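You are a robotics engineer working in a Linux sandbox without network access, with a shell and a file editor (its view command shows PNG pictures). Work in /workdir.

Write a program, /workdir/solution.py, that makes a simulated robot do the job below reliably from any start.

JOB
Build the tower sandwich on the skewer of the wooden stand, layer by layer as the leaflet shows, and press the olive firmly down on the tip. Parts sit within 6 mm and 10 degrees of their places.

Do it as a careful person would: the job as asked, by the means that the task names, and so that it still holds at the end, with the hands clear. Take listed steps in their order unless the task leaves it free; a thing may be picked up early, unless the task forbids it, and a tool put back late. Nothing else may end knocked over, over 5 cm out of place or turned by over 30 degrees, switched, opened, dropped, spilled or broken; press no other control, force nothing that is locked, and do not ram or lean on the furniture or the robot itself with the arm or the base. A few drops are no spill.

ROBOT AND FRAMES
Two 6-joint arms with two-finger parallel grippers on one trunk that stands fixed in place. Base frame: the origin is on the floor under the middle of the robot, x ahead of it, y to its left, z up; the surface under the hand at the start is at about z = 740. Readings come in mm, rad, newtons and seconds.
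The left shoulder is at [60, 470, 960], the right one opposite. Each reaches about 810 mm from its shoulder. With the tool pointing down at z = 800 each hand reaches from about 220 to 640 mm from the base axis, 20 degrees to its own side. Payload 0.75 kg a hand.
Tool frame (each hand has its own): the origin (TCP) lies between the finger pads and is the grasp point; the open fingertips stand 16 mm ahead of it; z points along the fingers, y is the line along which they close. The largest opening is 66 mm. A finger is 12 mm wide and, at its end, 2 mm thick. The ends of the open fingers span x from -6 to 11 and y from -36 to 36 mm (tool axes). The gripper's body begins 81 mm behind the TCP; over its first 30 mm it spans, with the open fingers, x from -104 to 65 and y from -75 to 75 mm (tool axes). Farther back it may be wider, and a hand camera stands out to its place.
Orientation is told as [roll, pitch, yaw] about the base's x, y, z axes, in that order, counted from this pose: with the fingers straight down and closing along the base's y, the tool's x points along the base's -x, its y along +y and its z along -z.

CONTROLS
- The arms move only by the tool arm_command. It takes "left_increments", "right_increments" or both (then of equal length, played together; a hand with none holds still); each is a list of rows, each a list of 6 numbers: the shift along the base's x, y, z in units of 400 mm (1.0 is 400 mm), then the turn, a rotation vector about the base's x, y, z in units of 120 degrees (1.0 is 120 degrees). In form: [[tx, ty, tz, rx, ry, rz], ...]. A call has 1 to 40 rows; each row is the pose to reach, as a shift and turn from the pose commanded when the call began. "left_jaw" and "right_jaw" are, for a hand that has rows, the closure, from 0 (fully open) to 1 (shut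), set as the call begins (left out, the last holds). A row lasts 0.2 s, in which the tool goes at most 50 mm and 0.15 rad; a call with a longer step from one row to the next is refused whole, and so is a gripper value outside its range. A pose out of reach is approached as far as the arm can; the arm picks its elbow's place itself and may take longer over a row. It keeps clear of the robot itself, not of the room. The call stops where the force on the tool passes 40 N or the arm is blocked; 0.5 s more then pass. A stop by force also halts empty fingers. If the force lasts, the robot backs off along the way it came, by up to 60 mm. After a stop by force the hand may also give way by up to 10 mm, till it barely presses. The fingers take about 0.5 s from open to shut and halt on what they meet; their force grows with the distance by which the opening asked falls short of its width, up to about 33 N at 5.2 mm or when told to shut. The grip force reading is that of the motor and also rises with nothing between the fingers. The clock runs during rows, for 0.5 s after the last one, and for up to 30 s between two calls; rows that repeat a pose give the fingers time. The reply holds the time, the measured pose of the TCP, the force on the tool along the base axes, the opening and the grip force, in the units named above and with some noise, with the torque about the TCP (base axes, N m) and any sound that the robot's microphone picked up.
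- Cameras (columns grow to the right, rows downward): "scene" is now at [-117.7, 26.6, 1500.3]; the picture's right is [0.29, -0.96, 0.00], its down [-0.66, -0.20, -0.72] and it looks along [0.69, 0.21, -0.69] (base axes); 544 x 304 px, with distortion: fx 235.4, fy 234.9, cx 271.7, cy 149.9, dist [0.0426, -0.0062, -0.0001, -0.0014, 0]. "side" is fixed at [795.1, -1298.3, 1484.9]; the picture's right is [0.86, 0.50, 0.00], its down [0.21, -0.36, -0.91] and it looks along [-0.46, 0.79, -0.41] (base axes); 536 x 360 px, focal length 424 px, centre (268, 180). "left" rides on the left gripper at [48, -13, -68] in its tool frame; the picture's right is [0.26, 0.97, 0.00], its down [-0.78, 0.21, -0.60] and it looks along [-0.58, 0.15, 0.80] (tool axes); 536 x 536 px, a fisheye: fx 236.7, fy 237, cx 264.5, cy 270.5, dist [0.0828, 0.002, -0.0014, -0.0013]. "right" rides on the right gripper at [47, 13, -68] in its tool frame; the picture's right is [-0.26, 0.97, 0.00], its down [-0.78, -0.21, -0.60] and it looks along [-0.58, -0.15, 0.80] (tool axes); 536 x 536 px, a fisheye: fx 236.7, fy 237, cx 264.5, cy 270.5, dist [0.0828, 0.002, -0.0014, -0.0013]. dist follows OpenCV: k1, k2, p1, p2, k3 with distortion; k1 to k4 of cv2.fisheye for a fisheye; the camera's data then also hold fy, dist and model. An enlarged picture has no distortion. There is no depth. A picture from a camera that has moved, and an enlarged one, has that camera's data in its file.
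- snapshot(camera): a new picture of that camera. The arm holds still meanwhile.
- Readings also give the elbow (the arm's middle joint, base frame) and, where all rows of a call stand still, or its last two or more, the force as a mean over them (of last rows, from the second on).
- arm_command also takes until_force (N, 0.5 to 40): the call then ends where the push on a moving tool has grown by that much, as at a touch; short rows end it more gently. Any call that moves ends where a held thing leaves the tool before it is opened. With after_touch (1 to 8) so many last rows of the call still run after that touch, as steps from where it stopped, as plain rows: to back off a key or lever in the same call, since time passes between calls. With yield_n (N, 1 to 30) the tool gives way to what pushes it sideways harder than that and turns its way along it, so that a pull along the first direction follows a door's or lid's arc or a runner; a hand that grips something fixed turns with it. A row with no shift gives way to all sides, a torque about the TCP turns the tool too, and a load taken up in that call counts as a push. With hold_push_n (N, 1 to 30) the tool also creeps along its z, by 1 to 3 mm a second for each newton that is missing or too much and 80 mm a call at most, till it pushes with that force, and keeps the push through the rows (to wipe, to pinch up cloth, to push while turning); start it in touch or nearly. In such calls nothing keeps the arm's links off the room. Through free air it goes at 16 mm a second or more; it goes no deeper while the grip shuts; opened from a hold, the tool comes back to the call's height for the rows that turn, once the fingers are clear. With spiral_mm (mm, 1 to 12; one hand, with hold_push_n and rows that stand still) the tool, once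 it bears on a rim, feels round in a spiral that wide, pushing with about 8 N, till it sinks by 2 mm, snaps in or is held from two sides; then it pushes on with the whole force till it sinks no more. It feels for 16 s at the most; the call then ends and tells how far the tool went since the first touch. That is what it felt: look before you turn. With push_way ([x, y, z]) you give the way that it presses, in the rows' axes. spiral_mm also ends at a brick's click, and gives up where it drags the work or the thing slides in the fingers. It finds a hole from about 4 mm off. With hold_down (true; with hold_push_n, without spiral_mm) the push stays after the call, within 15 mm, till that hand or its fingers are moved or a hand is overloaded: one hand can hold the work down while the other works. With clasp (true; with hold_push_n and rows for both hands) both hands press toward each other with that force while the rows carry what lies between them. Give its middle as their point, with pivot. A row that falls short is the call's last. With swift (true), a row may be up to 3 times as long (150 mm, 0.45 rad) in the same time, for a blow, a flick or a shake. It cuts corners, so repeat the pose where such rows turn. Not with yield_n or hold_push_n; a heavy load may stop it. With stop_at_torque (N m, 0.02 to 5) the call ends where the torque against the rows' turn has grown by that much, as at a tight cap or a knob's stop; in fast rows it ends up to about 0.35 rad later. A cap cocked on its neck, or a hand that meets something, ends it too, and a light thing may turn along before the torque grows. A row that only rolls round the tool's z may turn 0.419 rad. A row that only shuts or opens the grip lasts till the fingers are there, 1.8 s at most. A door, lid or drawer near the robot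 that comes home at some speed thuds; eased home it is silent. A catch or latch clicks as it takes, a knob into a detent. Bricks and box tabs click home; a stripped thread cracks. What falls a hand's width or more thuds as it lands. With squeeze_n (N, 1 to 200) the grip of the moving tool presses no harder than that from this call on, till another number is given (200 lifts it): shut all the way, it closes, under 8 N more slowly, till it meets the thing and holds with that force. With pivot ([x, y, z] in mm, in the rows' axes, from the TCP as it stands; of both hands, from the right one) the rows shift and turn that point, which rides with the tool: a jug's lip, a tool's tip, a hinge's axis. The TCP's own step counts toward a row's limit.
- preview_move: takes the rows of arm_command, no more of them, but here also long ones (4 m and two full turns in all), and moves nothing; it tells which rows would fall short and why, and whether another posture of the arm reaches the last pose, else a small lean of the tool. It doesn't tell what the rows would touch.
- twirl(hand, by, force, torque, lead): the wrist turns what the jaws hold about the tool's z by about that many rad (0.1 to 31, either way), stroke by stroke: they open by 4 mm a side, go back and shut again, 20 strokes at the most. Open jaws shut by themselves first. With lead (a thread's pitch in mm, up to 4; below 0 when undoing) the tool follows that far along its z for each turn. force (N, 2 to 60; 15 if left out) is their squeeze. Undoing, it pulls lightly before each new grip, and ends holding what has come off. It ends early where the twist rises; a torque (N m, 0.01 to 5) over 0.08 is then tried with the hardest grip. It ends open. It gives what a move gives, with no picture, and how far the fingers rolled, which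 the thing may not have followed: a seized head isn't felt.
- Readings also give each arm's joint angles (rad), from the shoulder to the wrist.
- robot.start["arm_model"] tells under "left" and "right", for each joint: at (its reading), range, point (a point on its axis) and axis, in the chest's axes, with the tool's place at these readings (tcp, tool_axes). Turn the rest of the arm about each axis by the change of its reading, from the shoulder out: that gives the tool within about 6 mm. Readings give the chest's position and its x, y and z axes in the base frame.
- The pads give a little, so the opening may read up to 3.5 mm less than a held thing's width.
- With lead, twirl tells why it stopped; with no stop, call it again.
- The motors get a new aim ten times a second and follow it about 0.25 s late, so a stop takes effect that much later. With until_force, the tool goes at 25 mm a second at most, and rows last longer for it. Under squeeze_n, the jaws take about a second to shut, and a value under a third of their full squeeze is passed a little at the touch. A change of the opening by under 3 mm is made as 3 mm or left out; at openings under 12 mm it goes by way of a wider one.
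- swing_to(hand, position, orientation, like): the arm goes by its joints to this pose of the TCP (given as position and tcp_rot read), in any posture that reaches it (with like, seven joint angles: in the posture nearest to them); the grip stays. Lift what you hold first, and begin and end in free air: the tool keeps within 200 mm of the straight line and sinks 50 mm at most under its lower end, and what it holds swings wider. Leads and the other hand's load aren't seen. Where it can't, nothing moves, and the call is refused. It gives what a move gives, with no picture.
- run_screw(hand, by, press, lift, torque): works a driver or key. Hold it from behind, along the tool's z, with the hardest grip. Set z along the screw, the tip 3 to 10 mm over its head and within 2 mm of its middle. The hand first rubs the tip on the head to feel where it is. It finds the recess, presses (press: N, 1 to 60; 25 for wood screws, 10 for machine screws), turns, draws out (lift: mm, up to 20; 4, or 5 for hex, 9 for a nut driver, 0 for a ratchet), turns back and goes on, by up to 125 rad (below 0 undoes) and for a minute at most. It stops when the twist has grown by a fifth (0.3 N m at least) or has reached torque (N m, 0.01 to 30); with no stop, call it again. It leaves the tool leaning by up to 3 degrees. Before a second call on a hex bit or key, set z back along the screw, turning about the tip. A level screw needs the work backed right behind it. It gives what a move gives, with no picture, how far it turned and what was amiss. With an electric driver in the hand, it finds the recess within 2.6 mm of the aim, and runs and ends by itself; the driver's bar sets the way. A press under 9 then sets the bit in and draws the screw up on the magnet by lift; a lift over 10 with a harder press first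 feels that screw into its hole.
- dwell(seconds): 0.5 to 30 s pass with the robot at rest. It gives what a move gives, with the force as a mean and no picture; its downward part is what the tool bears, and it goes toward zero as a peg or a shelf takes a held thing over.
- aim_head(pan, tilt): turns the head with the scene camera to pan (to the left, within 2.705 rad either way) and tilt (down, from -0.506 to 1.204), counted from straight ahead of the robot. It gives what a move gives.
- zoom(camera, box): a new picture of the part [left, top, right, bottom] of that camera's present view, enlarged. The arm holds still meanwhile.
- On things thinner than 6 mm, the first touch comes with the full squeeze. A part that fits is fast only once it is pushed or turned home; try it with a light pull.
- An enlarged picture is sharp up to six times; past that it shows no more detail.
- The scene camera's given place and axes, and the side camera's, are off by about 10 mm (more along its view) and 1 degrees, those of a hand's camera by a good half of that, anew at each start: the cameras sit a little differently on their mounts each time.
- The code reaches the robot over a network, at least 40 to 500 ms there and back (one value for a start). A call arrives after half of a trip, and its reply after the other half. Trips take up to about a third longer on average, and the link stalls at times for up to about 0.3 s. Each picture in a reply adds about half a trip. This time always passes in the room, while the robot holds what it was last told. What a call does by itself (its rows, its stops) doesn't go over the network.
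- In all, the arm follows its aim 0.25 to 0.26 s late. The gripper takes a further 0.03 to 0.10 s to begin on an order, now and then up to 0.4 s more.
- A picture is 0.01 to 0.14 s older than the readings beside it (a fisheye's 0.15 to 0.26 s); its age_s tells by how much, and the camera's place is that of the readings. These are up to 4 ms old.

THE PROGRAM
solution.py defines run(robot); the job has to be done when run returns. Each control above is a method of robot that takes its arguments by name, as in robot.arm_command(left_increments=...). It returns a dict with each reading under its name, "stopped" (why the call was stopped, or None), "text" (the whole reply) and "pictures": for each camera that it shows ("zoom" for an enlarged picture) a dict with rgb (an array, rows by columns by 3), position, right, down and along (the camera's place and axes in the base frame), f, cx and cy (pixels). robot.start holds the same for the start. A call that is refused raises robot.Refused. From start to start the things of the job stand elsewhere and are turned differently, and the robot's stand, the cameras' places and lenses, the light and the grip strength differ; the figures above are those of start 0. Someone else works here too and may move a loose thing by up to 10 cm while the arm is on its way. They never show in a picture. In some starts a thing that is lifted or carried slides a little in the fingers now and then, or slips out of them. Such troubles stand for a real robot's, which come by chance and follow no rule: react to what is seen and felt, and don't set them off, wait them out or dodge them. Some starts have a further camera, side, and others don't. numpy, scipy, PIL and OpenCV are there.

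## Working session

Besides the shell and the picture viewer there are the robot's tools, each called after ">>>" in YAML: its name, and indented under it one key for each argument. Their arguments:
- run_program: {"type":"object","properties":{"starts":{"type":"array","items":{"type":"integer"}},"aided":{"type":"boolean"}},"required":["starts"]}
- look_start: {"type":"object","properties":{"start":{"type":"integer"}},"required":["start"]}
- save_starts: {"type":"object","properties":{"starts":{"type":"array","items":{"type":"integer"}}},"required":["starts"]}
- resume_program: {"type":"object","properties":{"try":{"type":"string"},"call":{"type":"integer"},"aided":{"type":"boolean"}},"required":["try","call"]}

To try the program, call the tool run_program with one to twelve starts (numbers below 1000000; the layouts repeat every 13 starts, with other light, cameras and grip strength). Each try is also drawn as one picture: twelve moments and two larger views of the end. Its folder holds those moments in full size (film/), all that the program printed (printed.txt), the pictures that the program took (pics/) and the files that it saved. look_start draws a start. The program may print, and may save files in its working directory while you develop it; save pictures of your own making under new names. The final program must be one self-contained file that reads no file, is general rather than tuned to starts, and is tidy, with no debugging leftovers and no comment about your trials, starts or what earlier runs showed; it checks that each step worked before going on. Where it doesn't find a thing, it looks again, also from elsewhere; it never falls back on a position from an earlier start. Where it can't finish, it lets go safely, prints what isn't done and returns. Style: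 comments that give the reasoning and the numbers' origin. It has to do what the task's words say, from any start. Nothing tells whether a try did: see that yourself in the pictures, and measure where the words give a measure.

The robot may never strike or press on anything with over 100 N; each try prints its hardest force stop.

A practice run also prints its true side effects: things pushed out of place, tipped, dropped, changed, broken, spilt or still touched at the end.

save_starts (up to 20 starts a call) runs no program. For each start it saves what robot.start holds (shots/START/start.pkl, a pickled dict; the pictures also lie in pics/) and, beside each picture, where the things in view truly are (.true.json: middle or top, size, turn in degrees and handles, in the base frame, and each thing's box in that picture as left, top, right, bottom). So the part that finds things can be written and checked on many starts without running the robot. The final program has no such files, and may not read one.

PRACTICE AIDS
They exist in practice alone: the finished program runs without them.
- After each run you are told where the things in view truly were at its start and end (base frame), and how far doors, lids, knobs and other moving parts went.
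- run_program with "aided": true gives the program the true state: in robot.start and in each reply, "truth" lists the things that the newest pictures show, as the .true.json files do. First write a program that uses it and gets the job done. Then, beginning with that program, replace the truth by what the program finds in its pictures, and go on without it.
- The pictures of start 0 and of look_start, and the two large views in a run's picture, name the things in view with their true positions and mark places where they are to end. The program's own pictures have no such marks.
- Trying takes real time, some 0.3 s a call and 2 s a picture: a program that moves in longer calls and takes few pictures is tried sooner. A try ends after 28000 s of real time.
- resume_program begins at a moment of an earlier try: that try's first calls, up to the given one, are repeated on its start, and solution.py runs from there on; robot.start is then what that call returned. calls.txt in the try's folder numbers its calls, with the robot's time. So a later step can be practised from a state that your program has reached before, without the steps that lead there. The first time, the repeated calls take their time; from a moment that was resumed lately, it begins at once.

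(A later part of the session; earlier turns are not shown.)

```bash
cd /workdir && cat dev/parts/p2* dev/parts/p3*
```

```text
# ---------------------------------------------------------------- pictures

def tint_of(rgb):
    """A camera's colour cast: board, table and walls are all grey or white."""
    pixels = rgb.reshape(-1, 3).astype(float)
    pixels = pixels[(pixels.min(axis=1) > 80) & (pixels.max(axis=1) < 245)]
    tint = np.median(pixels / pixels.mean(axis=1, keepdims=True), axis=0)
    return tint.astype(np.float32)


class Picture:
    """A picture without colour cast, with its lens and the camera's pose."""

    def __init__(self, data, tint):
        rgb = data["rgb"].astype(np.float32)
        # Burnt-out white has lost the cast, so it must not be corrected.
        burnt = np.clip((rgb.max(axis=2, keepdims=True) - 245) / 10, 0, 1)
        burnt *= np.clip((rgb.min(axis=2, keepdims=True) - 200) / 20, 0, 1)
        self.rgb = rgb / tint * (1 - burnt) + burnt * rgb.mean(axis=2, keepdims=True)
        u, _, vt = np.linalg.svd(np.array([data["right"], data["down"], data["along"]]).T)
        self.given = pose(u @ vt, data["position"])  # as the robot believes it
        self.frame = self.given  # as calibrated
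        self.focal = np.array([data["f"], data.get("fy", data["f"])])
        self.centre = np.array([data["cx"], data["cy"]])
        self.model = data.get("model")
        self.dist = np.array(data.get("dist", []), float)
        self.size = np.array(self.rgb.shape[1::-1])

    def lens(self, local):
        """Pixels of points in the camera's own axes."""
        if self.model == "fisheye":
            radius = np.hypot(local[:, 0], local[:, 1]) + 1e-9
            theta = np.arctan2(radius, local[:, 2])
            bent = theta * np.polyval(np.r_[self.dist[::-1], 1], theta ** 2)
            flat = local[:, :2] * (bent / radius)[:, None]
        else:
            flat = local[:, :2] / np.maximum(local[:, 2:], 1e-3)
            if self.model == "radial":
                flat = cv2.projectPoints(np.c_[flat, np.ones(len(flat))], np.zeros(3),
                                         np.zeros(3), np.eye(3), self.dist)[0][:, 0]
        return flat * self.focal + self.centre

    def project(self, points):
        return self.lens((np.atleast_2d(points) - self.frame[:3, 3]) @ self.frame[:3, :3])

    def bearings(self, pixels):
        """Unit rays of pixels in the camera's own axes."""
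        flat = (np.atleast_2d(pixels) - self.centre) / self.focal
        if self.model == "fisheye":
            theta = bent = np.linalg.norm(flat, axis=1) + 1e-9
            for _ in range(12):
                theta = bent / np.polyval(np.r_[self.dist[::-1], 1], theta ** 2)
            return np.c_[flat * (np.sin(theta) / bent)[:, None], np.cos(theta)]
        if self.model == "radial":
            flat = cv2.undistortPoints(flat[:, None], np.eye(3), self.dist)[:, 0]
        return unit(np.c_[flat, np.ones(len(flat))])

    def rays(self, pixels):
        return self.bearings(pixels) @ self.frame[:3, :3].T

    def on_level(self, pixels, height):
        """Where the pixels' rays meet a level plane."""
        rays, eye = self.rays(pixels), self.frame[:3, 3]
        return eye + rays * ((height - eye[2]) / np.minimum(rays[:, 2:], -1e-6))

    def shows(self, pixels, margin=0):
        inside = np.all((pixels >= margin) & (pixels <= self.size - 1 - margin), axis=1)
        if self.model == "fisheye":  # its image circle ends about 285 px from the middle
            inside &= np.linalg.norm(pixels - self.centre, axis=1) < 280 - margin
        return inside

    def sample(self, pixels, image=None):
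        """Interpolated values at an array of pixels whose last axis is (column, row)."""
        grid = np.asarray(pixels, np.float32)
        grid = grid if grid.ndim == 3 else grid[None]
        values = cv2.remap(self.rgb if image is None else image, grid[..., 0], grid[..., 1],
                           cv2.INTER_LINEAR, borderMode=cv2.BORDER_REPLICATE)
        return values if np.ndim(pixels) == 3 else values[0]

    @cached_property
    def smooth(self):
        return cv2.GaussianBlur(self.rgb, (0, 0), 0.8)

    @cached_property
    def tinge(self):
        """How coloured each pixel is: over 1 for food and wood, next to 0 for board, steel,
        shadows and the robot.

        Blurred reflections in the steel reach a saturation of 0.2 and the palest warm food has
        0.3. Cucumber is paler still, but nothing else on the table is green.
        """
        red, green, blue = np.moveaxis(self.smooth, 2, 0)
        top = np.maximum(red, green) + 40  # damps the grain of dark parts
        return np.maximum((red - np.minimum(green, blue)) / 0.235,
                          (green - (red + blue) / 2) / 0.07) / top

    @cached_property
    def vivid(self):
        return ndimage.binary_opening(self.tinge > 1, np.ones((3, 3)))

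    @cached_property
    def white(self):
        """Brightness of the board, the brightest large thing in view."""
        return np.percentile(self.rgb.mean(axis=2), 90)

    def hue_apart(self, hue):
        """By how many degrees each pixel's hue differs from this one."""
        return np.abs((cv2.cvtColor(self.smooth, cv2.COLOR_RGB2HSV)[..., 0] - hue + 180) % 360 - 180)

    def changes(self, earlier):
        """Mask of what has changed since a picture of the same view. The two most alike
        neighbours in the tower differ by a quarter in brightness or in one colour."""
        ratio = np.log((self.smooth + 20) / (earlier.smooth + 20))
        ratio -= np.median(ratio[::4, ::4], axis=(0, 1))  # the exposure isn't steady
        return np.abs(ratio).max(axis=2) > 0.12


def glare_in(mosaic):
    """Where a lamp whitens a glossy top, and so would cut a piece in two. Unlike the shaded gap
    between two pieces, such a gap in the colour is as bright as any part of the board nearby."""
    disc = cv2.getStructuringElement(cv2.MORPH_ELLIPSE, (21, 21))
    gaps = cv2.morphologyEx(np.uint8(mosaic.vivid), cv2.MORPH_CLOSE, disc) > 0
    value = np.uint8(mosaic.smooth.max(axis=2).clip(0, 510) / 2)
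    board = ndimage.maximum_filter(cv2.medianBlur(value, 41), 101)
    pale = ndimage.binary_opening((value >= board) | (mosaic.tinge > 0.6), np.ones((3, 3)))
    seeds = ndimage.binary_opening(gaps & pale & ~mosaic.vivid, np.ones((3, 3)))
    return ndimage.binary_dilation(seeds, iterations=12, mask=pale)


def stitch(wide, tiles):
    """One sharp picture of the table, from the scene camera's place but looking straight down.

    At the table one pixel is one millimetre. The tiles' exposure is matched to the wide view.
    """
    eye = wide.given[:3, 3]
    size = (WORK_Y[1] - WORK_Y[0], WORK_X[1] - WORK_X[0])
    mosaic = Picture({"rgb": np.zeros((size[1], size[0], 3)), "position": eye,
                      "right": [0, -1, 0], "down": [-1, 0, 0], "along": [0, 0, -1],
                      "f": eye[2] - BOARD_Z, "cx": WORK_Y[1] - eye[1], "cy": WORK_X[1] - eye[0]},
                     np.ones(3, np.float32))
    columns, rows = np.meshgrid(np.arange(size[0]), np.arange(size[1]))
    rays = mosaic.rays(np.c_[columns.ravel(), rows.ravel()])
    coarse = wide.lens(rays.reshape(*rows.shape, 3)[::10, ::10].reshape(-1, 3) @ wide.given[:3, :3])
    total, weights = np.zeros_like(mosaic.rgb), np.zeros(rows.shape, np.float32)
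    for tile in tiles:
        pixels = tile.lens(rays @ tile.given[:3, :3]).reshape(*rows.shape, 2)
        weight = np.clip(np.minimum(pixels, tile.size - 1 - pixels).min(axis=2) - 1, 0, 40)
        warped = tile.sample(pixels)
        shared = weight[::10, ::10].ravel() > 0
        if shared.any():
            level = wide.sample(coarse[shared]).sum(axis=1) + 1
            gain = np.median(level / (warped[::10, ::10].reshape(-1, 3)[shared].sum(axis=1) + 1))
            total += warped * (gain * weight[..., None])
            weights += weight
    mosaic.rgb = (total / np.maximum(weights, 1e-3)[..., None]).astype(np.float32)
    mosaic.vivid = mosaic.vivid | glare_in(mosaic)
    return mosaic


# ---------------------------------------------------------------- finding things

def is_square(kind):
    return kind.corner < kind.width / 2


def is_stout(kind):
    """Whether a thing can also lie on its side."""
    return kind.height > 0.6 * kind.width


def chamfer_of(kind):
    """Depth of the chamfer at the ends of a thing's hole."""
    return 0 if kind is CHERRY else 1.2


@cache
def vertices(kind):
    """Points on a thing's convex surface, in its own frame; its hole runs along z."""
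    steps = 5 if is_square(kind) else 12
    arc = np.concatenate([np.linspace(0, np.pi / 2, steps) + i * np.pi / 2 for i in range(4)])
    middles = np.repeat([[1, 1], [-1, 1], [-1, -1], [1, -1]], steps, axis=0)
    rings = []
    # Cherry tomato and olive are ellipsoids whose ends are cut off.
    slopes = np.linspace(0, 0.9, 6) if kind in (CHERRY, OLIVE) else np.linspace(0, np.pi / 2, 3)
    for slope in slopes:
        inset = kind.bevel[0] * (1 - np.cos(slope)) / (1 - np.cos(slopes[-1]))
        level = kind.height / 2 - kind.bevel[1] * (1 - np.sin(slope) / np.sin(slopes[-1]))
        ring = (middles * (kind.width / 2 - kind.corner)
                + np.c_[np.cos(arc), np.sin(arc)] * (kind.corner - inset))
        rings += [np.c_[ring, np.full(len(ring), side * level)] for side in (-1, 1)]
    return np.vstack(rings)


class Blob:
    """A connected patch of colour in a picture."""

    def __init__(self, picture, window, mask):
        self.picture, self.window, self.mask = picture, window, mask
        self.corner = np.array([window[1].start, window[0].start])
        self.area = mask.sum()
        self.middle = np.array(ndimage.center_of_mass(mask))[::-1] + self.corner
        self.depth = ndimage.distance_transform_edt(np.pad(mask, 1))[1:-1, 1:-1]
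        inner = picture.rgb[window][self.depth > 0.3 * self.depth.max()]
        self.hsv = cv2.cvtColor(np.median(inner, axis=0)[None, None], cv2.COLOR_RGB2HSV)[0, 0]

    def colour_cost(self, kind, white=None):
        """Squared distance from a kind's colour, in units of the cameras' spread."""
        hue, saturation, brightness = kind.colour
        cost = (((self.hsv[0] - hue + 180) % 360 - 180) / (3 + 0.1 * hue)) ** 2
        cost += ((self.hsv[1] - saturation) / 0.09) ** 2
        return cost + ((np.log(self.hsv[2] / white / brightness) / 0.2) ** 2 if white else 0)

    @cached_property
    def hole(self):
        """Pixel of the middle of the dark hole, or None. Side walls and toast's stripes are dark
        too, but only the hole is bright all round: it is a pit that could be filled with light."""
        value = self.picture.smooth[self.window].max(axis=2)
        filled, before = np.where(self.depth > 0.2 * self.depth.max() + 1, value.max(), value), None
        while not np.array_equal(filled, before):
            filled, before = np.maximum(cv2.erode(filled, np.ones((3, 3))), value), filled
        pit = 1 - (value + 1) / (filled + 1)
        if pit.max() < 0.3:
            return None
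        weight = np.clip(pit / pit.max() - 0.2, 0, 0.4)
        parts = ndimage.label(weight > 0)[0]
        weight *= parts == parts.ravel()[pit.argmax()]
        return np.array(ndimage.center_of_mass(weight))[::-1] + self.corner

    @cached_property
    def rim(self):
        """Pixels of the outline, each moved to the steepest change of colour across it."""
        contours = cv2.findContours(np.pad(self.mask, 1).astype(np.uint8), cv2.RETR_EXTERNAL,
                                    cv2.CHAIN_APPROX_NONE)[0]
        line = max(contours, key=len)[:, 0] - 1.0 + self.corner
        line = ndimage.gaussian_filter1d(line, 1.5, axis=0, mode="wrap")
        along = np.roll(line, -2, axis=0) - np.roll(line, 2, axis=0)
        pick = slice(None, None, len(line) // 150 + 1)
        line, normal = line[pick], unit(along[pick, ::-1] * [-1, 1] + 1e-9)
        reach = np.linspace(-1, 1, 21) * max(3.5, np.sqrt(self.area) / 35)
        profile = self.picture.sample(line[:, None] + normal[:, None] * reach[:, None],
                                      self.picture.smooth)
        slope = np.linalg.norm(profile[:, 2:] - profile[:, :-2], axis=2)
        weight = np.maximum(slope - 0.7 * slope.max(axis=1, keepdims=True), 0) + 1e-9
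        line = line + normal * (weight @ reach[1:-1] / weight.sum(axis=1))[:, None]
        sharp = slope.max(axis=1) > 6  # the rim of a reflection is no edge
        return line[sharp & self.picture.shows(line, 5)]


def find_blobs(picture, mask=None, least=60):
    labels = ndimage.label(ndimage.binary_fill_holes(picture.vivid if mask is None else mask))[0]
    patches = [(window, labels[window] == number + 1)
               for number, window in enumerate(ndimage.find_objects(labels))]
    return [Blob(picture, window, patch) for window, patch in patches if patch.sum() >= least]


def silhouette(picture, points):
    """Mask of what a convex body covers in a picture."""
    mask = np.zeros(picture.rgb.shape[:2], np.uint8)
    cv2.fillConvexPoly(mask, cv2.convexHull(picture.project(points).round().astype(np.int32)), 1)
    return mask > 0


def outside_hull(points, corners):
    """Signed distance of 2-D points from the convex hull of some corners."""
    hull = corners[cv2.convexHull(corners.astype(np.float32), returnPoints=False)[:, 0]]
    edges = np.roll(hull, -1, axis=0) - hull
    lengths = np.linalg.norm(edges, axis=1)
    real = lengths > 1e-3
    normals = edges[real, ::-1] * [1, -1] / lengths[real, None]
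    return (points @ normals.T - np.sum(normals * hull[real], axis=1)).max(axis=1)


def mouth_of(kind, frame, eye):
    """Where the hole looks dark: at the foot of the nearer chamfer."""
    facing = np.sign((eye - frame[:3, 3]) @ frame[:3, 2])
    return frame[:3, 3] + frame[:3, 2] * facing * (kind.height / 2 - chamfer_of(kind))


class Outline:
    """A blob's rim and hole, as rays against which a thing's pose is measured."""

    def __init__(self, blob, near, with_hole=True):
        picture = blob.picture
        self.eye = picture.frame[:3, 3]
        self.range = np.linalg.norm(near - self.eye)
        ahead = (near - self.eye) / self.range
        across = unit(np.cross(ahead, np.eye(3)[np.argmin(np.abs(ahead))]))
        self.axes = np.array([across, np.cross(ahead, across), ahead]).T
        self.points = self.flatten(picture.rays(blob.rim))
        self.hole = None if blob.hole is None else self.flatten(picture.rays(blob.hole))[0]
        # An edge is good to half a pixel, and no thing is shaped truer than to 0.3 mm.
        self.noise = np.hypot(0.5 * self.range / picture.focal[0], 0.3)
        # Neighbouring rim points err alike, so a whole rim counts as 30 measurements.
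        self.weights = np.r_[np.full(len(self.points), 30 / len(self.points)), [3 * with_hole] * 2]

    def flatten(self, directions):
        local = directions @ self.axes
        return local[:, :2] * (self.range / np.maximum(local[:, 2:], 1e-3))

    def misses(self, kind, frame):
        """How far each rim point lies outside the silhouette, and the hole off its place,
        in units of their noise."""
        rim = outside_hull(self.points, self.flatten(place(frame, vertices(kind)) - self.eye))
        if kind in (OLIVE, PLATE):  # they have no hole on top
            hole = np.zeros(2)
        elif self.hole is None:  # it should show within about 50 degrees of its axis
            hole = np.full(2, 20 * max(abs(frame[:3, 2] @ self.axes[:, 2]) - 0.65, 0))
        else:
            hole = (self.hole - self.flatten(mouth_of(kind, frame, self.eye)[None] - self.eye)[0])
            hole = hole / (0.5 + self.noise)
        return np.r_[rim / self.noise, hole]


def fit_pose(kind, prior, outlines, spread, contacts=lambda frame: np.zeros(3)):
    """The pose whose silhouettes fit best, and the misfit (0: perfect, over 1: poor).

    `spread` is how far each of the six parts of the pose may be from `prior`;
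    `contacts` gives three misses of a pose against what the thing rests on.
    """
    spread = np.array(spread, float)
    weights = np.concatenate([outline.weights for outline in outlines])

    def misses(step):
        frame = nudged(prior, step)
        return np.concatenate([o.misses(kind, frame) for o in outlines] + [contacts(frame)])

    step, probe = np.zeros(6), np.array([0.05] * 3 + [0.002] * 3)
    for scale in (12, 8, 5, 3, 2, 2, 1.5, 1.5, 1.5, 1.5):  # outliers count less and less
        miss = misses(step)
        slopes = np.array([misses(step + change) - miss for change in np.diag(probe)]).T / probe
        trust = np.r_[weights / (1 + (miss[:-3] / scale) ** 2) ** (1 if scale > 2 else 2), 1, 1, 1]
        stiffness = slopes.T @ (slopes * trust[:, None]) + np.diag(spread ** -2)
        damping = np.diag([0.02] * 3 + [20] * 3)
        step = step - np.linalg.solve(stiffness + damping,
                                      slopes.T @ (trust * miss) + step / spread ** 2)
    return nudged(prior, step), np.average(np.log1p(misses(step)[:-3] ** 2), weights=weights)


class Piece:
    """A thing of a known kind and its pose; z of the pose runs along the hole."""

    def __init__(self, kind, frame, blob=None):
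        self.kind, self.frame, self.blob = kind, frame, blob

    @property
    def middle(self):
        return self.frame[:3, 3]

    @property
    def axis(self):
        return self.frame[:3, 2]

    @property
    def tilt(self):
        return np.arccos(min(abs(self.axis[2]), 1))

    @property
    def surface(self):
        return place(self.frame, vertices(self.kind))
    def __str__(self): return "%s at (%.0f, %.0f, %.0f)" % (self.kind.name, *self.middle)  # DEV


# A way to rest: on which box, how tilted and toward which headings, and leaning on which other box.
Attitude = namedtuple("Attitude", "handicap floor tilt headings prop")


def attitudes(kind, supports, on_level):
    """The ways a thing can rest on the supports, with its middle on a line of sight."""
    ways = []
    for floor in supports:
        spot = on_level(floor.top + kind.height / 2)
        props = [box for box in supports if box.top > floor.top + 3]
        outside = sideways([floor] + props, spot)
        if outside[0] > 8 or np.any(outside[1:] < -8):
            continue
        handicap = 0.2 * (floor.top > BOARD_Z)
        ways.append(Attitude(handicap, floor, 0, [0], None))
        if is_stout(kind):  # seen aslant, an upright olive has the outline of one that lies
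            ways.append(Attitude(handicap + (0.5 if kind is OLIVE else 0.1), floor, np.pi / 2,
                                 np.arange(8) * np.pi / 8, None))
        for prop, apart in zip(props, outside[1:]):
            if apart < 0.7 * kind.width + 8:
                slope = sideways([prop], spot + np.eye(3)[:2])[:, 0] - apart
                ways += [Attitude(handicap + 0.1, floor, tilt, [np.arctan2(slope[1], slope[0])], prop)
                         for tilt in (0.4, 0.8)]
    return ways


def contacts_of(kind, way, frame):
    """How far a pose is from standing on its floor, and from having its prop's edge in the plane
    of its underside, in units of what is allowed: 0.1 mm, 0.5 mm and 0.02 rad."""
    middle, axis = frame[:3, 3], frame[:3, 2]
    afloat = place(frame, vertices(kind))[:, 2].min() - way.floor.top
    if not way.prop:
        return np.array([afloat / 0.1, 0, 0])
    outward, along, _ = turn(2, way.headings[0]).T
    edge = middle - sideways([way.prop], middle)[0] * outward + (way.prop.top - middle[2]) * UP
    askew = axis @ along / (0.2 if way.prop.corner else 0.02)  # on a round edge it can roll
    return np.array([afloat / 0.1, ((middle - edge) @ axis - kind.height / 2) / 0.5, askew])


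def unrest(kind, frame, way, supports):
    """By how many mm a pose hangs beside its floor, reaches into a support, or misses its prop."""
    surface = place(frame, vertices(kind))
    sunk = np.minimum(-sideways(supports, surface), np.array(supports)[:, 6] - surface[:, 2:]).max()
    return max(sideways([way.floor], frame[:3, 3])[0], sunk, abs(contacts_of(kind, way, frame)[1]) / 2)


def explain(kind, outlines, supports):
    """The likeliest resting pose of a thing of this kind with these outlines, and its misfit."""
    eye, ahead = outlines[0].eye, outlines[0].axes[:, 2]

    def on_level(height):
        return eye + ahead * (height - eye[2]) / ahead[2]

    found = [(np.inf, None)]
    for way in attitudes(kind, supports, on_level):
        starts, ground = [], way.floor.top
        for heading in way.headings:
            for spin in np.arange(6) * np.pi / 12 if is_square(kind) else [0]:
                rotation = turn(2, heading) @ turn(1, way.tilt) @ turn(2, spin)
                starts.append(pose(rotation, on_level(ground - (vertices(kind) @ rotation[2]).min())))
        start = min(starts, key=lambda frame: np.abs(outlines[0].misses(kind, frame)[:-2]).mean())
        sway = 0.3 if way.prop else 0.001
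        frame, misfit = fit_pose(kind, start, outlines, [30, 30, 10, sway, sway, 1],
                                 partial(contacts_of, kind, way))
        misfit += way.handicap + 0.15 * max(unrest(kind, frame, way, supports) - 2, 0)
        found.append((misfit, frame))
    misfit, frame = min(found, key=lambda entry: entry[0])
    return frame, misfit


def identify(blobs, wanted, white, supports):
    """Share the wanted kinds out among the blobs by colour, size and shape."""
    worst = 45
    costs, pieces = np.full((len(blobs), len(wanted)), worst, float), {}
    for row, blob in enumerate(blobs):
        if len(blob.rim) < 15:
            continue
        outline = Outline(blob, blob.picture.on_level(blob.middle, BOARD_Z + 2)[0])
        size = np.ptp(outline.points, axis=0).max()
        for kind in dict.fromkeys(wanted):
            cost = blob.colour_cost(kind, white)
            if cost < 25 and 0.7 < size / max(kind.width, kind.height) < 1.7:
                frame, misfit = explain(kind, [outline], supports)
                pieces[row, kind] = Piece(kind, frame, blob)
                costs[row, [other == kind for other in wanted]] = min(cost + 12 * misfit, worst)
    return [pieces[row, wanted[column]] for row, column in zip(*linear_sum_assignment(costs))
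            if costs[row, column] < worst]


def part_from(picture, patch, apart):
    """Cut a piece out of a patch of colour in which it has merged with what it lies on or by.
    `apart` is each pixel's distance in mm from where it is expected, below zero within."""
    labels = np.select([~patch, apart > 0, apart > -5],
                       [cv2.GC_BGD, cv2.GC_PR_BGD, cv2.GC_PR_FGD], cv2.GC_FGD)
    labels = cv2.grabCut(np.uint8(picture.smooth[::2, ::2].clip(0, 255)), np.uint8(labels[::2, ::2]),
                         None, None, None, 4, cv2.GC_INIT_WITH_MASK)[0]
    kept = np.float32((labels == cv2.GC_FGD) | (labels == cv2.GC_PR_FGD))
    return ndimage.binary_opening(cv2.resize(kept, patch.shape[::-1]) > 0.5, np.ones((7, 7)))


def outline_of(picture, piece, leeway):
    """A piece's outline in a close picture, within `leeway` mm of where it is expected."""
    scale = picture.focal[0] / np.linalg.norm(piece.middle - picture.frame[:3, 3])
    expected = silhouette(picture, piece.surface)
    outside, inside = map(ndimage.distance_transform_edt, (~expected, expected))
    apart = (outside - inside) / scale

    def best_blob(mask):
        blobs = [blob for blob in find_blobs(picture, mask, expected.sum() / 4) if len(blob.rim) > 20]
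        if not blobs:
            raise Trouble(f"the {piece.kind.name} isn't where it should be")
        return max(blobs, key=lambda blob: expected[blob.window][blob.mask].sum())

    # Glossy sides mirror the board, and are then pale but bright.
    pale = (picture.tinge > 0.5) & (picture.smooth.max(axis=2) > 0.6 * picture.white)
    pale = ndimage.binary_opening(pale, np.ones((7, 7)))
    alike = picture.hue_apart(piece.kind.colour[0]) < 14 + 0.5 * piece.kind.colour[0]
    patch = ndimage.binary_fill_holes((picture.vivid | pale) & alike & (apart < leeway))
    blob = best_blob(patch)
    if np.mean(apart[blob.window][blob.mask] > leeway - 2) > 0.005:
        note("  merged")  # DEV
        blob = best_blob(part_from(picture, patch, apart))
    ray = picture.rays(blob.middle)[0]
    # From straight above one sees through the hole of a flat piece, so it needn't be dark.
    return Outline(blob, picture.frame[:3, 3] + ray * picture.focal[0] / scale, is_stout(piece.kind))
```

```bash
cd /workdir && cat dev/parts/p5* dev/parts/p6*
```

```text
# ---------------------------------------------------------------- calibration

SCENE_SPREAD = np.array([12, 12, 12, 0.02, 0.02, 0.02])  # the scene camera's likely error


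def top_of(piece):
    return mouth_of(piece.kind, piece.frame, piece.middle + UP)


def viewpoints(arm, marks, boxes, count, draw, close=False):
    """Clear postures, as unlike each other as may be, from which many marks can be seen.

    Before the calibration the readings may be 30 mm off, so the hand stays high and plain.
    The `close` postures are like those in which it grips and threads.
    """
    tries = 8000
    spots = np.c_[draw(260, 680, tries), draw(-430, 600, tries), draw(790, 1080, tries)]
    heading = np.arctan2(*(spots - arm.chain.shoulder).T[1::-1])
    if close:
        tools = pose(leaning(draw(-np.pi, np.pi, tries), draw(-1, -0.4, tries)), spots)
    else:
        tools = pose(leaning(heading + draw(-1.5, 1.5, tries), draw(-0.3, 0.85, tries)), spots)
    angles = arm.angles_for(tools)
    usable = arm.slack(angles) > 0.1
    tools, angles = tools[usable], angles[usable]
    in_tool = place(np.linalg.inv(tools), marks) - arm.mount[:3, 3]
    in_view = angle_between(in_tool, arm.mount[:3, 2]) < 0.95
    # The fingers hide what lies to the sides, ahead of the line to their tips.
    in_view &= (np.abs(in_tool[..., 1]) < 0.25 * np.linalg.norm(in_tool, axis=-1)) | (
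        in_tool[..., 0] > -0.4 * in_tool[..., 2])
    seen = np.sum(in_view & (np.linalg.norm(in_tool, axis=-1) < 420), axis=1)
    room = np.concatenate([arm.clearance(boxes, part) for part in np.array_split(angles, 20)])
    seen[room < (30 if close else 60)] = 0
    seen[arm.clearance(BODY, angles, table=False) < 15] = 0
    good = np.flatnonzero(seen >= min(5, np.sort(seen)[-4 * count]))
    features = np.c_[angles[good] * [1.5, 2, 2, 1, 1.5, 0.7], tools[good, 2, 3] / 150]
    chosen = [np.argmax(seen[good])]
    while len(chosen) < count:
        apart = np.linalg.norm(features[:, None] - features[chosen], axis=2)
        chosen.append(np.argmax(apart.min(axis=1)))
    tour, here = [], arm.angles
    while chosen:
        nearest = min(chosen, key=lambda i: np.abs(angles[good[i]] - here).sum())
        chosen.remove(nearest)
        tour.append(tools[good[nearest]])
        here = angles[good[nearest]]
    return tour


def only_holes(picture):
    """The picture with its holes found. Its pixels are let go, as four dozen would fill 400 MB."""
    picture.holes = [blob for blob in find_blobs(picture, least=110) if blob.area < 16000
                     and blob.hole is not None and picture.shows(blob.hole[None], 15)[0]]
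    del picture.rgb, picture.smooth, picture.tinge, picture.vivid
    return picture


def match_holes(picture, pieces, marks, search):
    """Pairs (blob, mark). With `search`, the camera's aim may be far off and is found first."""
    blobs = picture.holes
    if not blobs:
        return []
    rays = picture.rays(np.array([blob.hole for blob in blobs]))
    wanted = unit(marks - picture.frame[:3, 3])
    alike = np.array([[blob.colour_cost(piece.kind) < 12 for piece in pieces] for blob in blobs])
    turns, gate = [np.eye(3)], 0.012
    if search:
        near = alike & (angle_between(rays[:, None], wanted) < 0.25)
        turns += [from_rotvec(np.cross(rays[i], wanted[j])) for i, j in np.argwhere(near)]
        gate = 0.08
    tables = [np.where(alike, angle_between((rays @ r.T)[:, None], wanted), 9) for r in turns]
    best = min(tables, key=lambda table: np.minimum(table.min(axis=1), gate).sum())
    return [(blobs[i], j) for i, j in enumerate(best.argmin(axis=1))
            if best[i, j] < gate and best[:, j].argmin() == i]


def calibrate(arms, views, mosaic, pieces):
    """Fit the arms' errors so that all pictures agree on where the pieces' holes are.

    `views` holds each arm's pictures. Returns the scene camera's error, and for each arm
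    how many sightings agree with the result.
    """
    first_marks = np.array([top_of(piece) for piece in pieces])
    level = np.array([piece.tilt < 0.05 for piece in pieces])
    scene_rays = mosaic.bearings(np.array([piece.blob.hole for piece in pieces]))
    spread = np.r_[Arm.SPREAD, Arm.SPREAD, SCENE_SPREAD, [20, 20, 8] * len(pieces)]
    size = len(Arm.SPREAD)

    def unpack(x):
        x = x * spread
        return (x[:2 * size].reshape(2, size), x[2 * size:2 * size + 6],
                first_marks + x[2 * size + 6:].reshape(-1, 3))

    def misses(x):
        errors, scene, marks = unpack(x)
        # A hole's middle is found to a quarter of a fisheye's pixel, or 1 mrad, and to 0.2 mm.
        groups = []
        for arm, own, (angles, given, number, mark, rays) in zip(arms, errors, sightings):
            frames = (arm.correction(angles, own) @ given @ arm.mount_error(own))[number]
            local = np.einsum("ni,nij->nj", marks[mark] - frames[:, :3, 3], frames[:, :3, :3])
            noise = np.hypot(0.001, 0.2 / np.linalg.norm(local, axis=1, keepdims=True))
            groups.append((unit(local) - rays) / noise)
        frame = nudged(mosaic.given, scene)
        groups.append((unit((marks - frame[:3, 3]) @ frame[:3, :3]) - scene_rays) / 0.0005)
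        # Level pieces lie on the board or the table, whose heights are known. That binds them
        # only loosely at first, as the overview may have taken the one for the other.
        return groups + [(marks - first_marks)[level, 2:] / (3 if search else 0.4)]

    def residuals(x, trust):
        return np.concatenate([(m * t).ravel() for m, t in zip(misses(x), trust)] + [x])

    x = np.zeros(len(spread))
    for search, scales in ((True, (60, 30, 12)), (True, (20, 8, 4)), (False, (6, 3)),
                           (False, (3, 2.5, 2.5))):
        sightings = []
        for group in views:
            rows = [(number, mark, picture.bearings(blob.hole)[0])
                    for number, picture in enumerate(group)
                    for blob, mark in match_holes(picture, pieces, unpack(x)[2], search)]
            if len(rows) < 10:
                return np.zeros(6), [0, 0]
            sightings.append((np.array([p.angles for p in group]),
                              np.array([p.given for p in group]), *map(np.array, zip(*rows))))
        for scale in scales:
            trust = [1 / (1 + np.sum(m ** 2, axis=1, keepdims=True) / scale ** 2)
                     for m in misses(x)]
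            trust = [t * min(1, 4 / scale) for t in trust]
            x = least_squares(residuals, x, args=(trust,), max_nfev=3).x
        for arm, errors, group in zip(arms, unpack(x)[0], views):
            arm.errors = errors
            for picture in group:
                arm.relocate(picture)
    global DEV; DEV = (unpack(x), misses(x), sightings)  # DEV
    return unpack(x)[1], [np.sum(np.linalg.norm(m, axis=1) < 3) for m in misses(x)[:2]]


# ---------------------------------------------------------------- the table

def strongest_edge(grey, picture, origin, heading, offsets, half_length, sweep, height):
    """Search lines on the table, across `heading`, for a fall in brightness along it.

    Returns the best heading for each offset and the median fall along that line.
    """
    falls = []
    headings = heading + np.arange(-sweep, sweep + 1e-6, 0.005)
    for angle in headings:
        ahead, along = turn(2, angle).T[:2]
        grid = (np.r_[origin[:2], height] + offsets[:, None, None] * ahead
                + np.linspace(-half_length, half_length, 41)[:, None] * along)
        before, after = (picture.sample(picture.project((grid + side * ahead).reshape(-1, 3))
                                        .reshape(len(offsets), -1, 2), grey) for side in (-2, 2))
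        falls.append(np.median(before - after, axis=1))
    return headings[np.argmax(falls, axis=0)], np.max(falls, axis=0)


def find_board(mosaic, inside):
    """The board as a box: going out from a point on it, the first long fall in brightness."""
    grey, middle, yaw, halves = mosaic.smooth.mean(axis=2), np.r_[inside[:2], 0], 0.0, []
    for quarter, half_length in ((0, 250), (1, 110)):
        reach = []
        for heading in (yaw + quarter * np.pi / 2, yaw + quarter * np.pi / 2 + np.pi):
            offsets = np.arange(20.0, 640)
            headings, falls = strongest_edge(grey, mosaic, middle, heading, offsets, half_length,
                                             0 if reach or quarter else 0.15, BOARD_Z)
            first = np.argmax(falls > min(0.1 * mosaic.white, 0.7 * falls.max()))
            best = first + np.argmax(falls[first:first + 12])
            reach.append(offsets[best])
            if not quarter and len(reach) == 1:
                yaw = headings[best]
        middle = middle + turn(2, yaw)[:, quarter] * (reach[0] - reach[1]) / 2
        halves.append(sum(reach) / 2)
    return Box(*middle[:2], yaw, *halves, 0, BOARD_Z)


def find_leaflet(mosaic, blobs):
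    """The leaflet as boxes, from the tower printed in its middle and its lower edge."""
    towers = [b for b in blobs if b.area > 2500 and b.depth.max() < 45
              and (b.window[0].start < 15 or len(b.mask) > 110)]
    if not towers:
        return []
    tower = max(towers, key=lambda blob: blob.area)
    rim = mosaic.on_level(np.argwhere(tower.mask)[:, ::-1] + tower.corner, TABLE_Z)
    foot = rim[rim[:, 0] < rim[:, 0].min() + 20].mean(axis=0)
    offsets = np.arange(5.0, 70)
    headings, falls = strongest_edge(mosaic.smooth.mean(axis=2), mosaic, foot, np.pi, offsets,
                                     170, 0.5, TABLE_Z)
    yaw = headings[np.argmax(falls)] - np.pi
    back = turn(2, yaw)[:, 0]
    foot = foot - back * offsets[np.argmax(falls)]
    # A tent card 430 mm wide and 300 mm high whose face leans back by 100 mm: five steps.
    return [Box(*(foot + back * 110)[:2], yaw, 110 - 20 * step, 220, 0, TABLE_Z + 60 * (step + 1))
            for step in range(5)]


def grain_of(mosaic, stand, hidden):
    """Heading of the wood's grain: the lines along which the disc's brightness is most even."""
    span = np.arange(-68.0, 69)
    offsets = np.stack(np.meshgrid(span, span), axis=-1)
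    spots = place(pose(position=(*stand, PLATE_TOP)), np.pad(offsets.reshape(-1, 2), ((0, 0), (0, 1))))
    pixels = mosaic.project(spots).reshape(offsets.shape)
    skewer = mosaic.project([(*stand, PLATE_TOP), (*stand, TIP_Z)])
    across = unit(skewer[1] - skewer[0])[::-1] * [1, -1]
    wood = ((np.linalg.norm(offsets, axis=2) < 68) & (np.abs((pixels - skewer[0]) @ across) > 7)
            & (mosaic.sample(pixels, np.float32(hidden)) == 0))
    values = mosaic.sample(pixels).mean(axis=2) * wood
    # What changes more slowly than over 4 mm is shadow, not grain.
    shadow = ndimage.gaussian_filter(values, 4) / (ndimage.gaussian_filter(1.0 * wood, 4) + 1e-6)
    offsets, values = offsets[wood], np.clip(values - shadow, -5, 5)[wood]
    headings, contrasts = np.radians(np.arange(0, 180, 0.5)), []
    for heading in headings:
        line = np.round(offsets @ [-np.sin(heading), np.cos(heading)] / 2).astype(int) + 34
        means = np.bincount(line, values) / np.maximum(np.bincount(line), 1)
        contrasts.append(np.var(means[line]))
    return headings[np.argmax(contrasts)] + 0.03  # the grain slants by 2 degrees to the stand's axes


# ---------------------------------------------------------------- hole and tip

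def ring(radius, level=0.0, count=32):
    """Points of a circle round the z axis, and their outward directions."""
    outward = turn(2, np.arange(count) * 2 * np.pi / count)[:, :, 0]
    return outward * radius + level * UP, outward


def match_edges(picture, plane, points, outward, weights, reach, window=None, sharp=0.3):
    """The shift along a plane's x and y that lays an outline best on the picture's edges, and
    how well it then fits (0: no better than chance, 1: perfectly).

    Points and directions are in the plane's frame. The outline is wanted on an edge where its
    weight is above zero, and off any edge where it is below. A window gives the half axes of an
    ellipse outside of which no edge counts. A change by the share `sharp` in a mm is a clear edge.
    """
    pitch = 0.15
    eye = place(np.linalg.inv(plane), picture.frame[None, :3, 3])[0]
    flat = (eye + (points - eye) * eye[2] / (eye[2] - points[:, 2:]))[:, :2]
    low = flat.min(axis=0) - reach
    xs, ys = (np.arange(a, b + 1, pitch) for a, b in zip(low, flat.max(axis=0) + reach))
    grid = np.stack([*np.meshgrid(xs, ys, indexing="ij"), np.zeros((len(xs), len(ys)))], axis=-1)
    pixels = picture.project(place(plane, grid.reshape(-1, 3))).reshape(len(xs), len(ys), 2)
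    shade = np.log(picture.sample(pixels, picture.smooth) + 20)
    slopes = np.stack([ndimage.gaussian_filter(shade, (0.8, 0.8, 0), order=order) / pitch
                       for order in ((1, 0, 0), (0, 1, 0))], axis=-1)
    if window is not None:
        slopes[np.linalg.norm(grid[..., :2] / window, axis=2) > 1] = 0
    size = np.round(2 * np.array(reach) / pitch).astype(int) + 1
    scores = np.zeros(size)
    corners = np.round((flat - flat.min(axis=0)) / pitch).astype(int)
    for (i, j), (x, y), weight in zip(corners, unit(outward[:, :2]), weights):
        # Any clear edge counts alike, however strong; edges in the wrong direction are texture.
        turned = slopes[i:i + size[0], j:j + size[1]] @ np.float32([[x, -y], [y, x]])
        across, along = np.moveaxis(np.tanh(np.linalg.norm(turned, axis=2) / sharp), 2, 0)
        scores += weight * (across - 0.6 * along * (weight > 0))
    scores = ndimage.gaussian_filter(scores / weights[weights > 0].sum(), 0.7)
    global SC; SC = scores  # DEV
    shifts = np.moveaxis(np.indices(size), 0, 2) * pitch - reach
    # Of fits that are about equally good, the smaller shift is the likelier.
    best = np.unravel_index(np.argmax(scores - 0.07 * np.sum((shifts / reach) ** 2, axis=2)), size)
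    return shifts[best], scores[best]


def sight_hole(picture, piece, squash, leeway):
    """A held piece's pose after the place of its hole in a picture, and how clear that is.

    The hole is 8 mm wide and ringed by a chamfer of 10.6 mm, or by the rim of the cherry tomato's
    flat of 16 mm. Like the whole piece it is squashed by the grip, along the piece's y.
    """
    scale, chamfer = np.array([1, squash, 1]), chamfer_of(piece.kind)
    (outer, outward), (inner, _) = ring((5.3 if chamfer else 8) * scale), ring(4 * scale, -chamfer)
    frame = piece.frame
    for reach in ((leeway, 4), (1, 1)):  # the second time with the perspective put right
        top = frame @ pose(position=UP * piece.kind.height / 2)
        shift, clarity = match_edges(picture, top, np.r_[outer, inner], np.r_[outward, outward] / scale,
                                     np.repeat([0.7, 1], len(outer)), reach)
        frame = frame @ pose(position=(*shift, 0))
    return Piece(piece.kind, frame), clarity


def sight_outline(picture, piece, squash, leeway):
    """The same for a piece that shows no hole, after its outline."""
    eye = place(np.linalg.inv(piece.frame), picture.frame[None, :3, 3])[0]
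    points = vertices(piece.kind) * [1, squash, 1]
    flat = eye + (points - eye) * eye[2] / (eye[2] - points[:, 2:])
    outward = ring(1)[1]
    rim = flat[np.argmax(flat @ outward.T, axis=0)]
    shift, clarity = match_edges(picture, piece.frame, rim, outward, np.ones(len(rim)), (leeway, 3))
    return Piece(piece.kind, piece.frame @ pose(position=(*shift, 0))), clarity


def sight_swing(picture, piece, squash):
    """The pose after the piece's swing between the pads, and how clear that is. It shows in where
    the hole's lower end is seen, against a plain ground, within its upper one."""
    depth = piece.kind.height - 2 * chamfer_of(piece.kind)
    mouth = piece.frame @ pose(position=UP * depth / 2)
    points, outward = ring(4 * np.array([1, squash, 1]), -depth)
    eye = place(np.linalg.inv(mouth), picture.frame[None, :3, 3])[0]
    far = outward @ unit(eye * [1, 1, 0]) < -0.5  # the upper rim hides the rest
    shift, clarity = match_edges(picture, mouth, points[far], outward[far], np.ones(far.sum()),
                                 (0.3 * depth, 0.15 * depth), window=(3.5, 3.5 * squash), sharp=0.8)
    # Only a ball can also swing sideways.
    swing = np.array([shift[1] * (piece.kind is CHERRY), -shift[0], 0]) * (1 / depth + 1 / eye[2])
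    return Piece(piece.kind, mouth @ pose(from_rotvec(swing)) @ pose(position=-UP * depth / 2)), clarity


def sight_tip(picture, near, leeway):
    """The skewer's x and y from a picture taken aslant from above, and how clear that is.

    Chrome mirrors the room, so only its shape tells: a shaft 5 mm thick that narrows over its
    last 8 mm to a flat of 2.2 mm. An outline has calm outside it, unlike the streaks within.
    """
    for reach in (leeway, 1):
        across = unit(np.cross(np.r_[near, 0] - picture.frame[:3, 3], UP))
        depths = np.tile(np.arange(2.0, 17), 2)[:, None]
        sides = np.repeat([across, -across], len(depths) // 2, axis=0)
        shaft = sides * np.minimum(1.1 + 1.4 * depths / 8, 2.5) - depths * UP
        flat, round_ = ring(1.1, count=16)
        beyond = round_ @ np.cross(UP, across) > 0
        calm, calm_way = np.r_[shaft, flat[beyond]], np.r_[sides, round_[beyond]]
        weights = np.r_[np.ones(len(shaft) + len(flat)), np.full(len(calm), -0.5)]
        shift, clarity = match_edges(picture, pose(position=(*near, TIP_Z)),
                                     np.r_[shaft, flat, calm + 0.8 * calm_way],
                                     np.r_[sides, round_, calm_way], weights, (reach, reach), sharp=0.6)
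        near = near + shift
    return near, clarity
```

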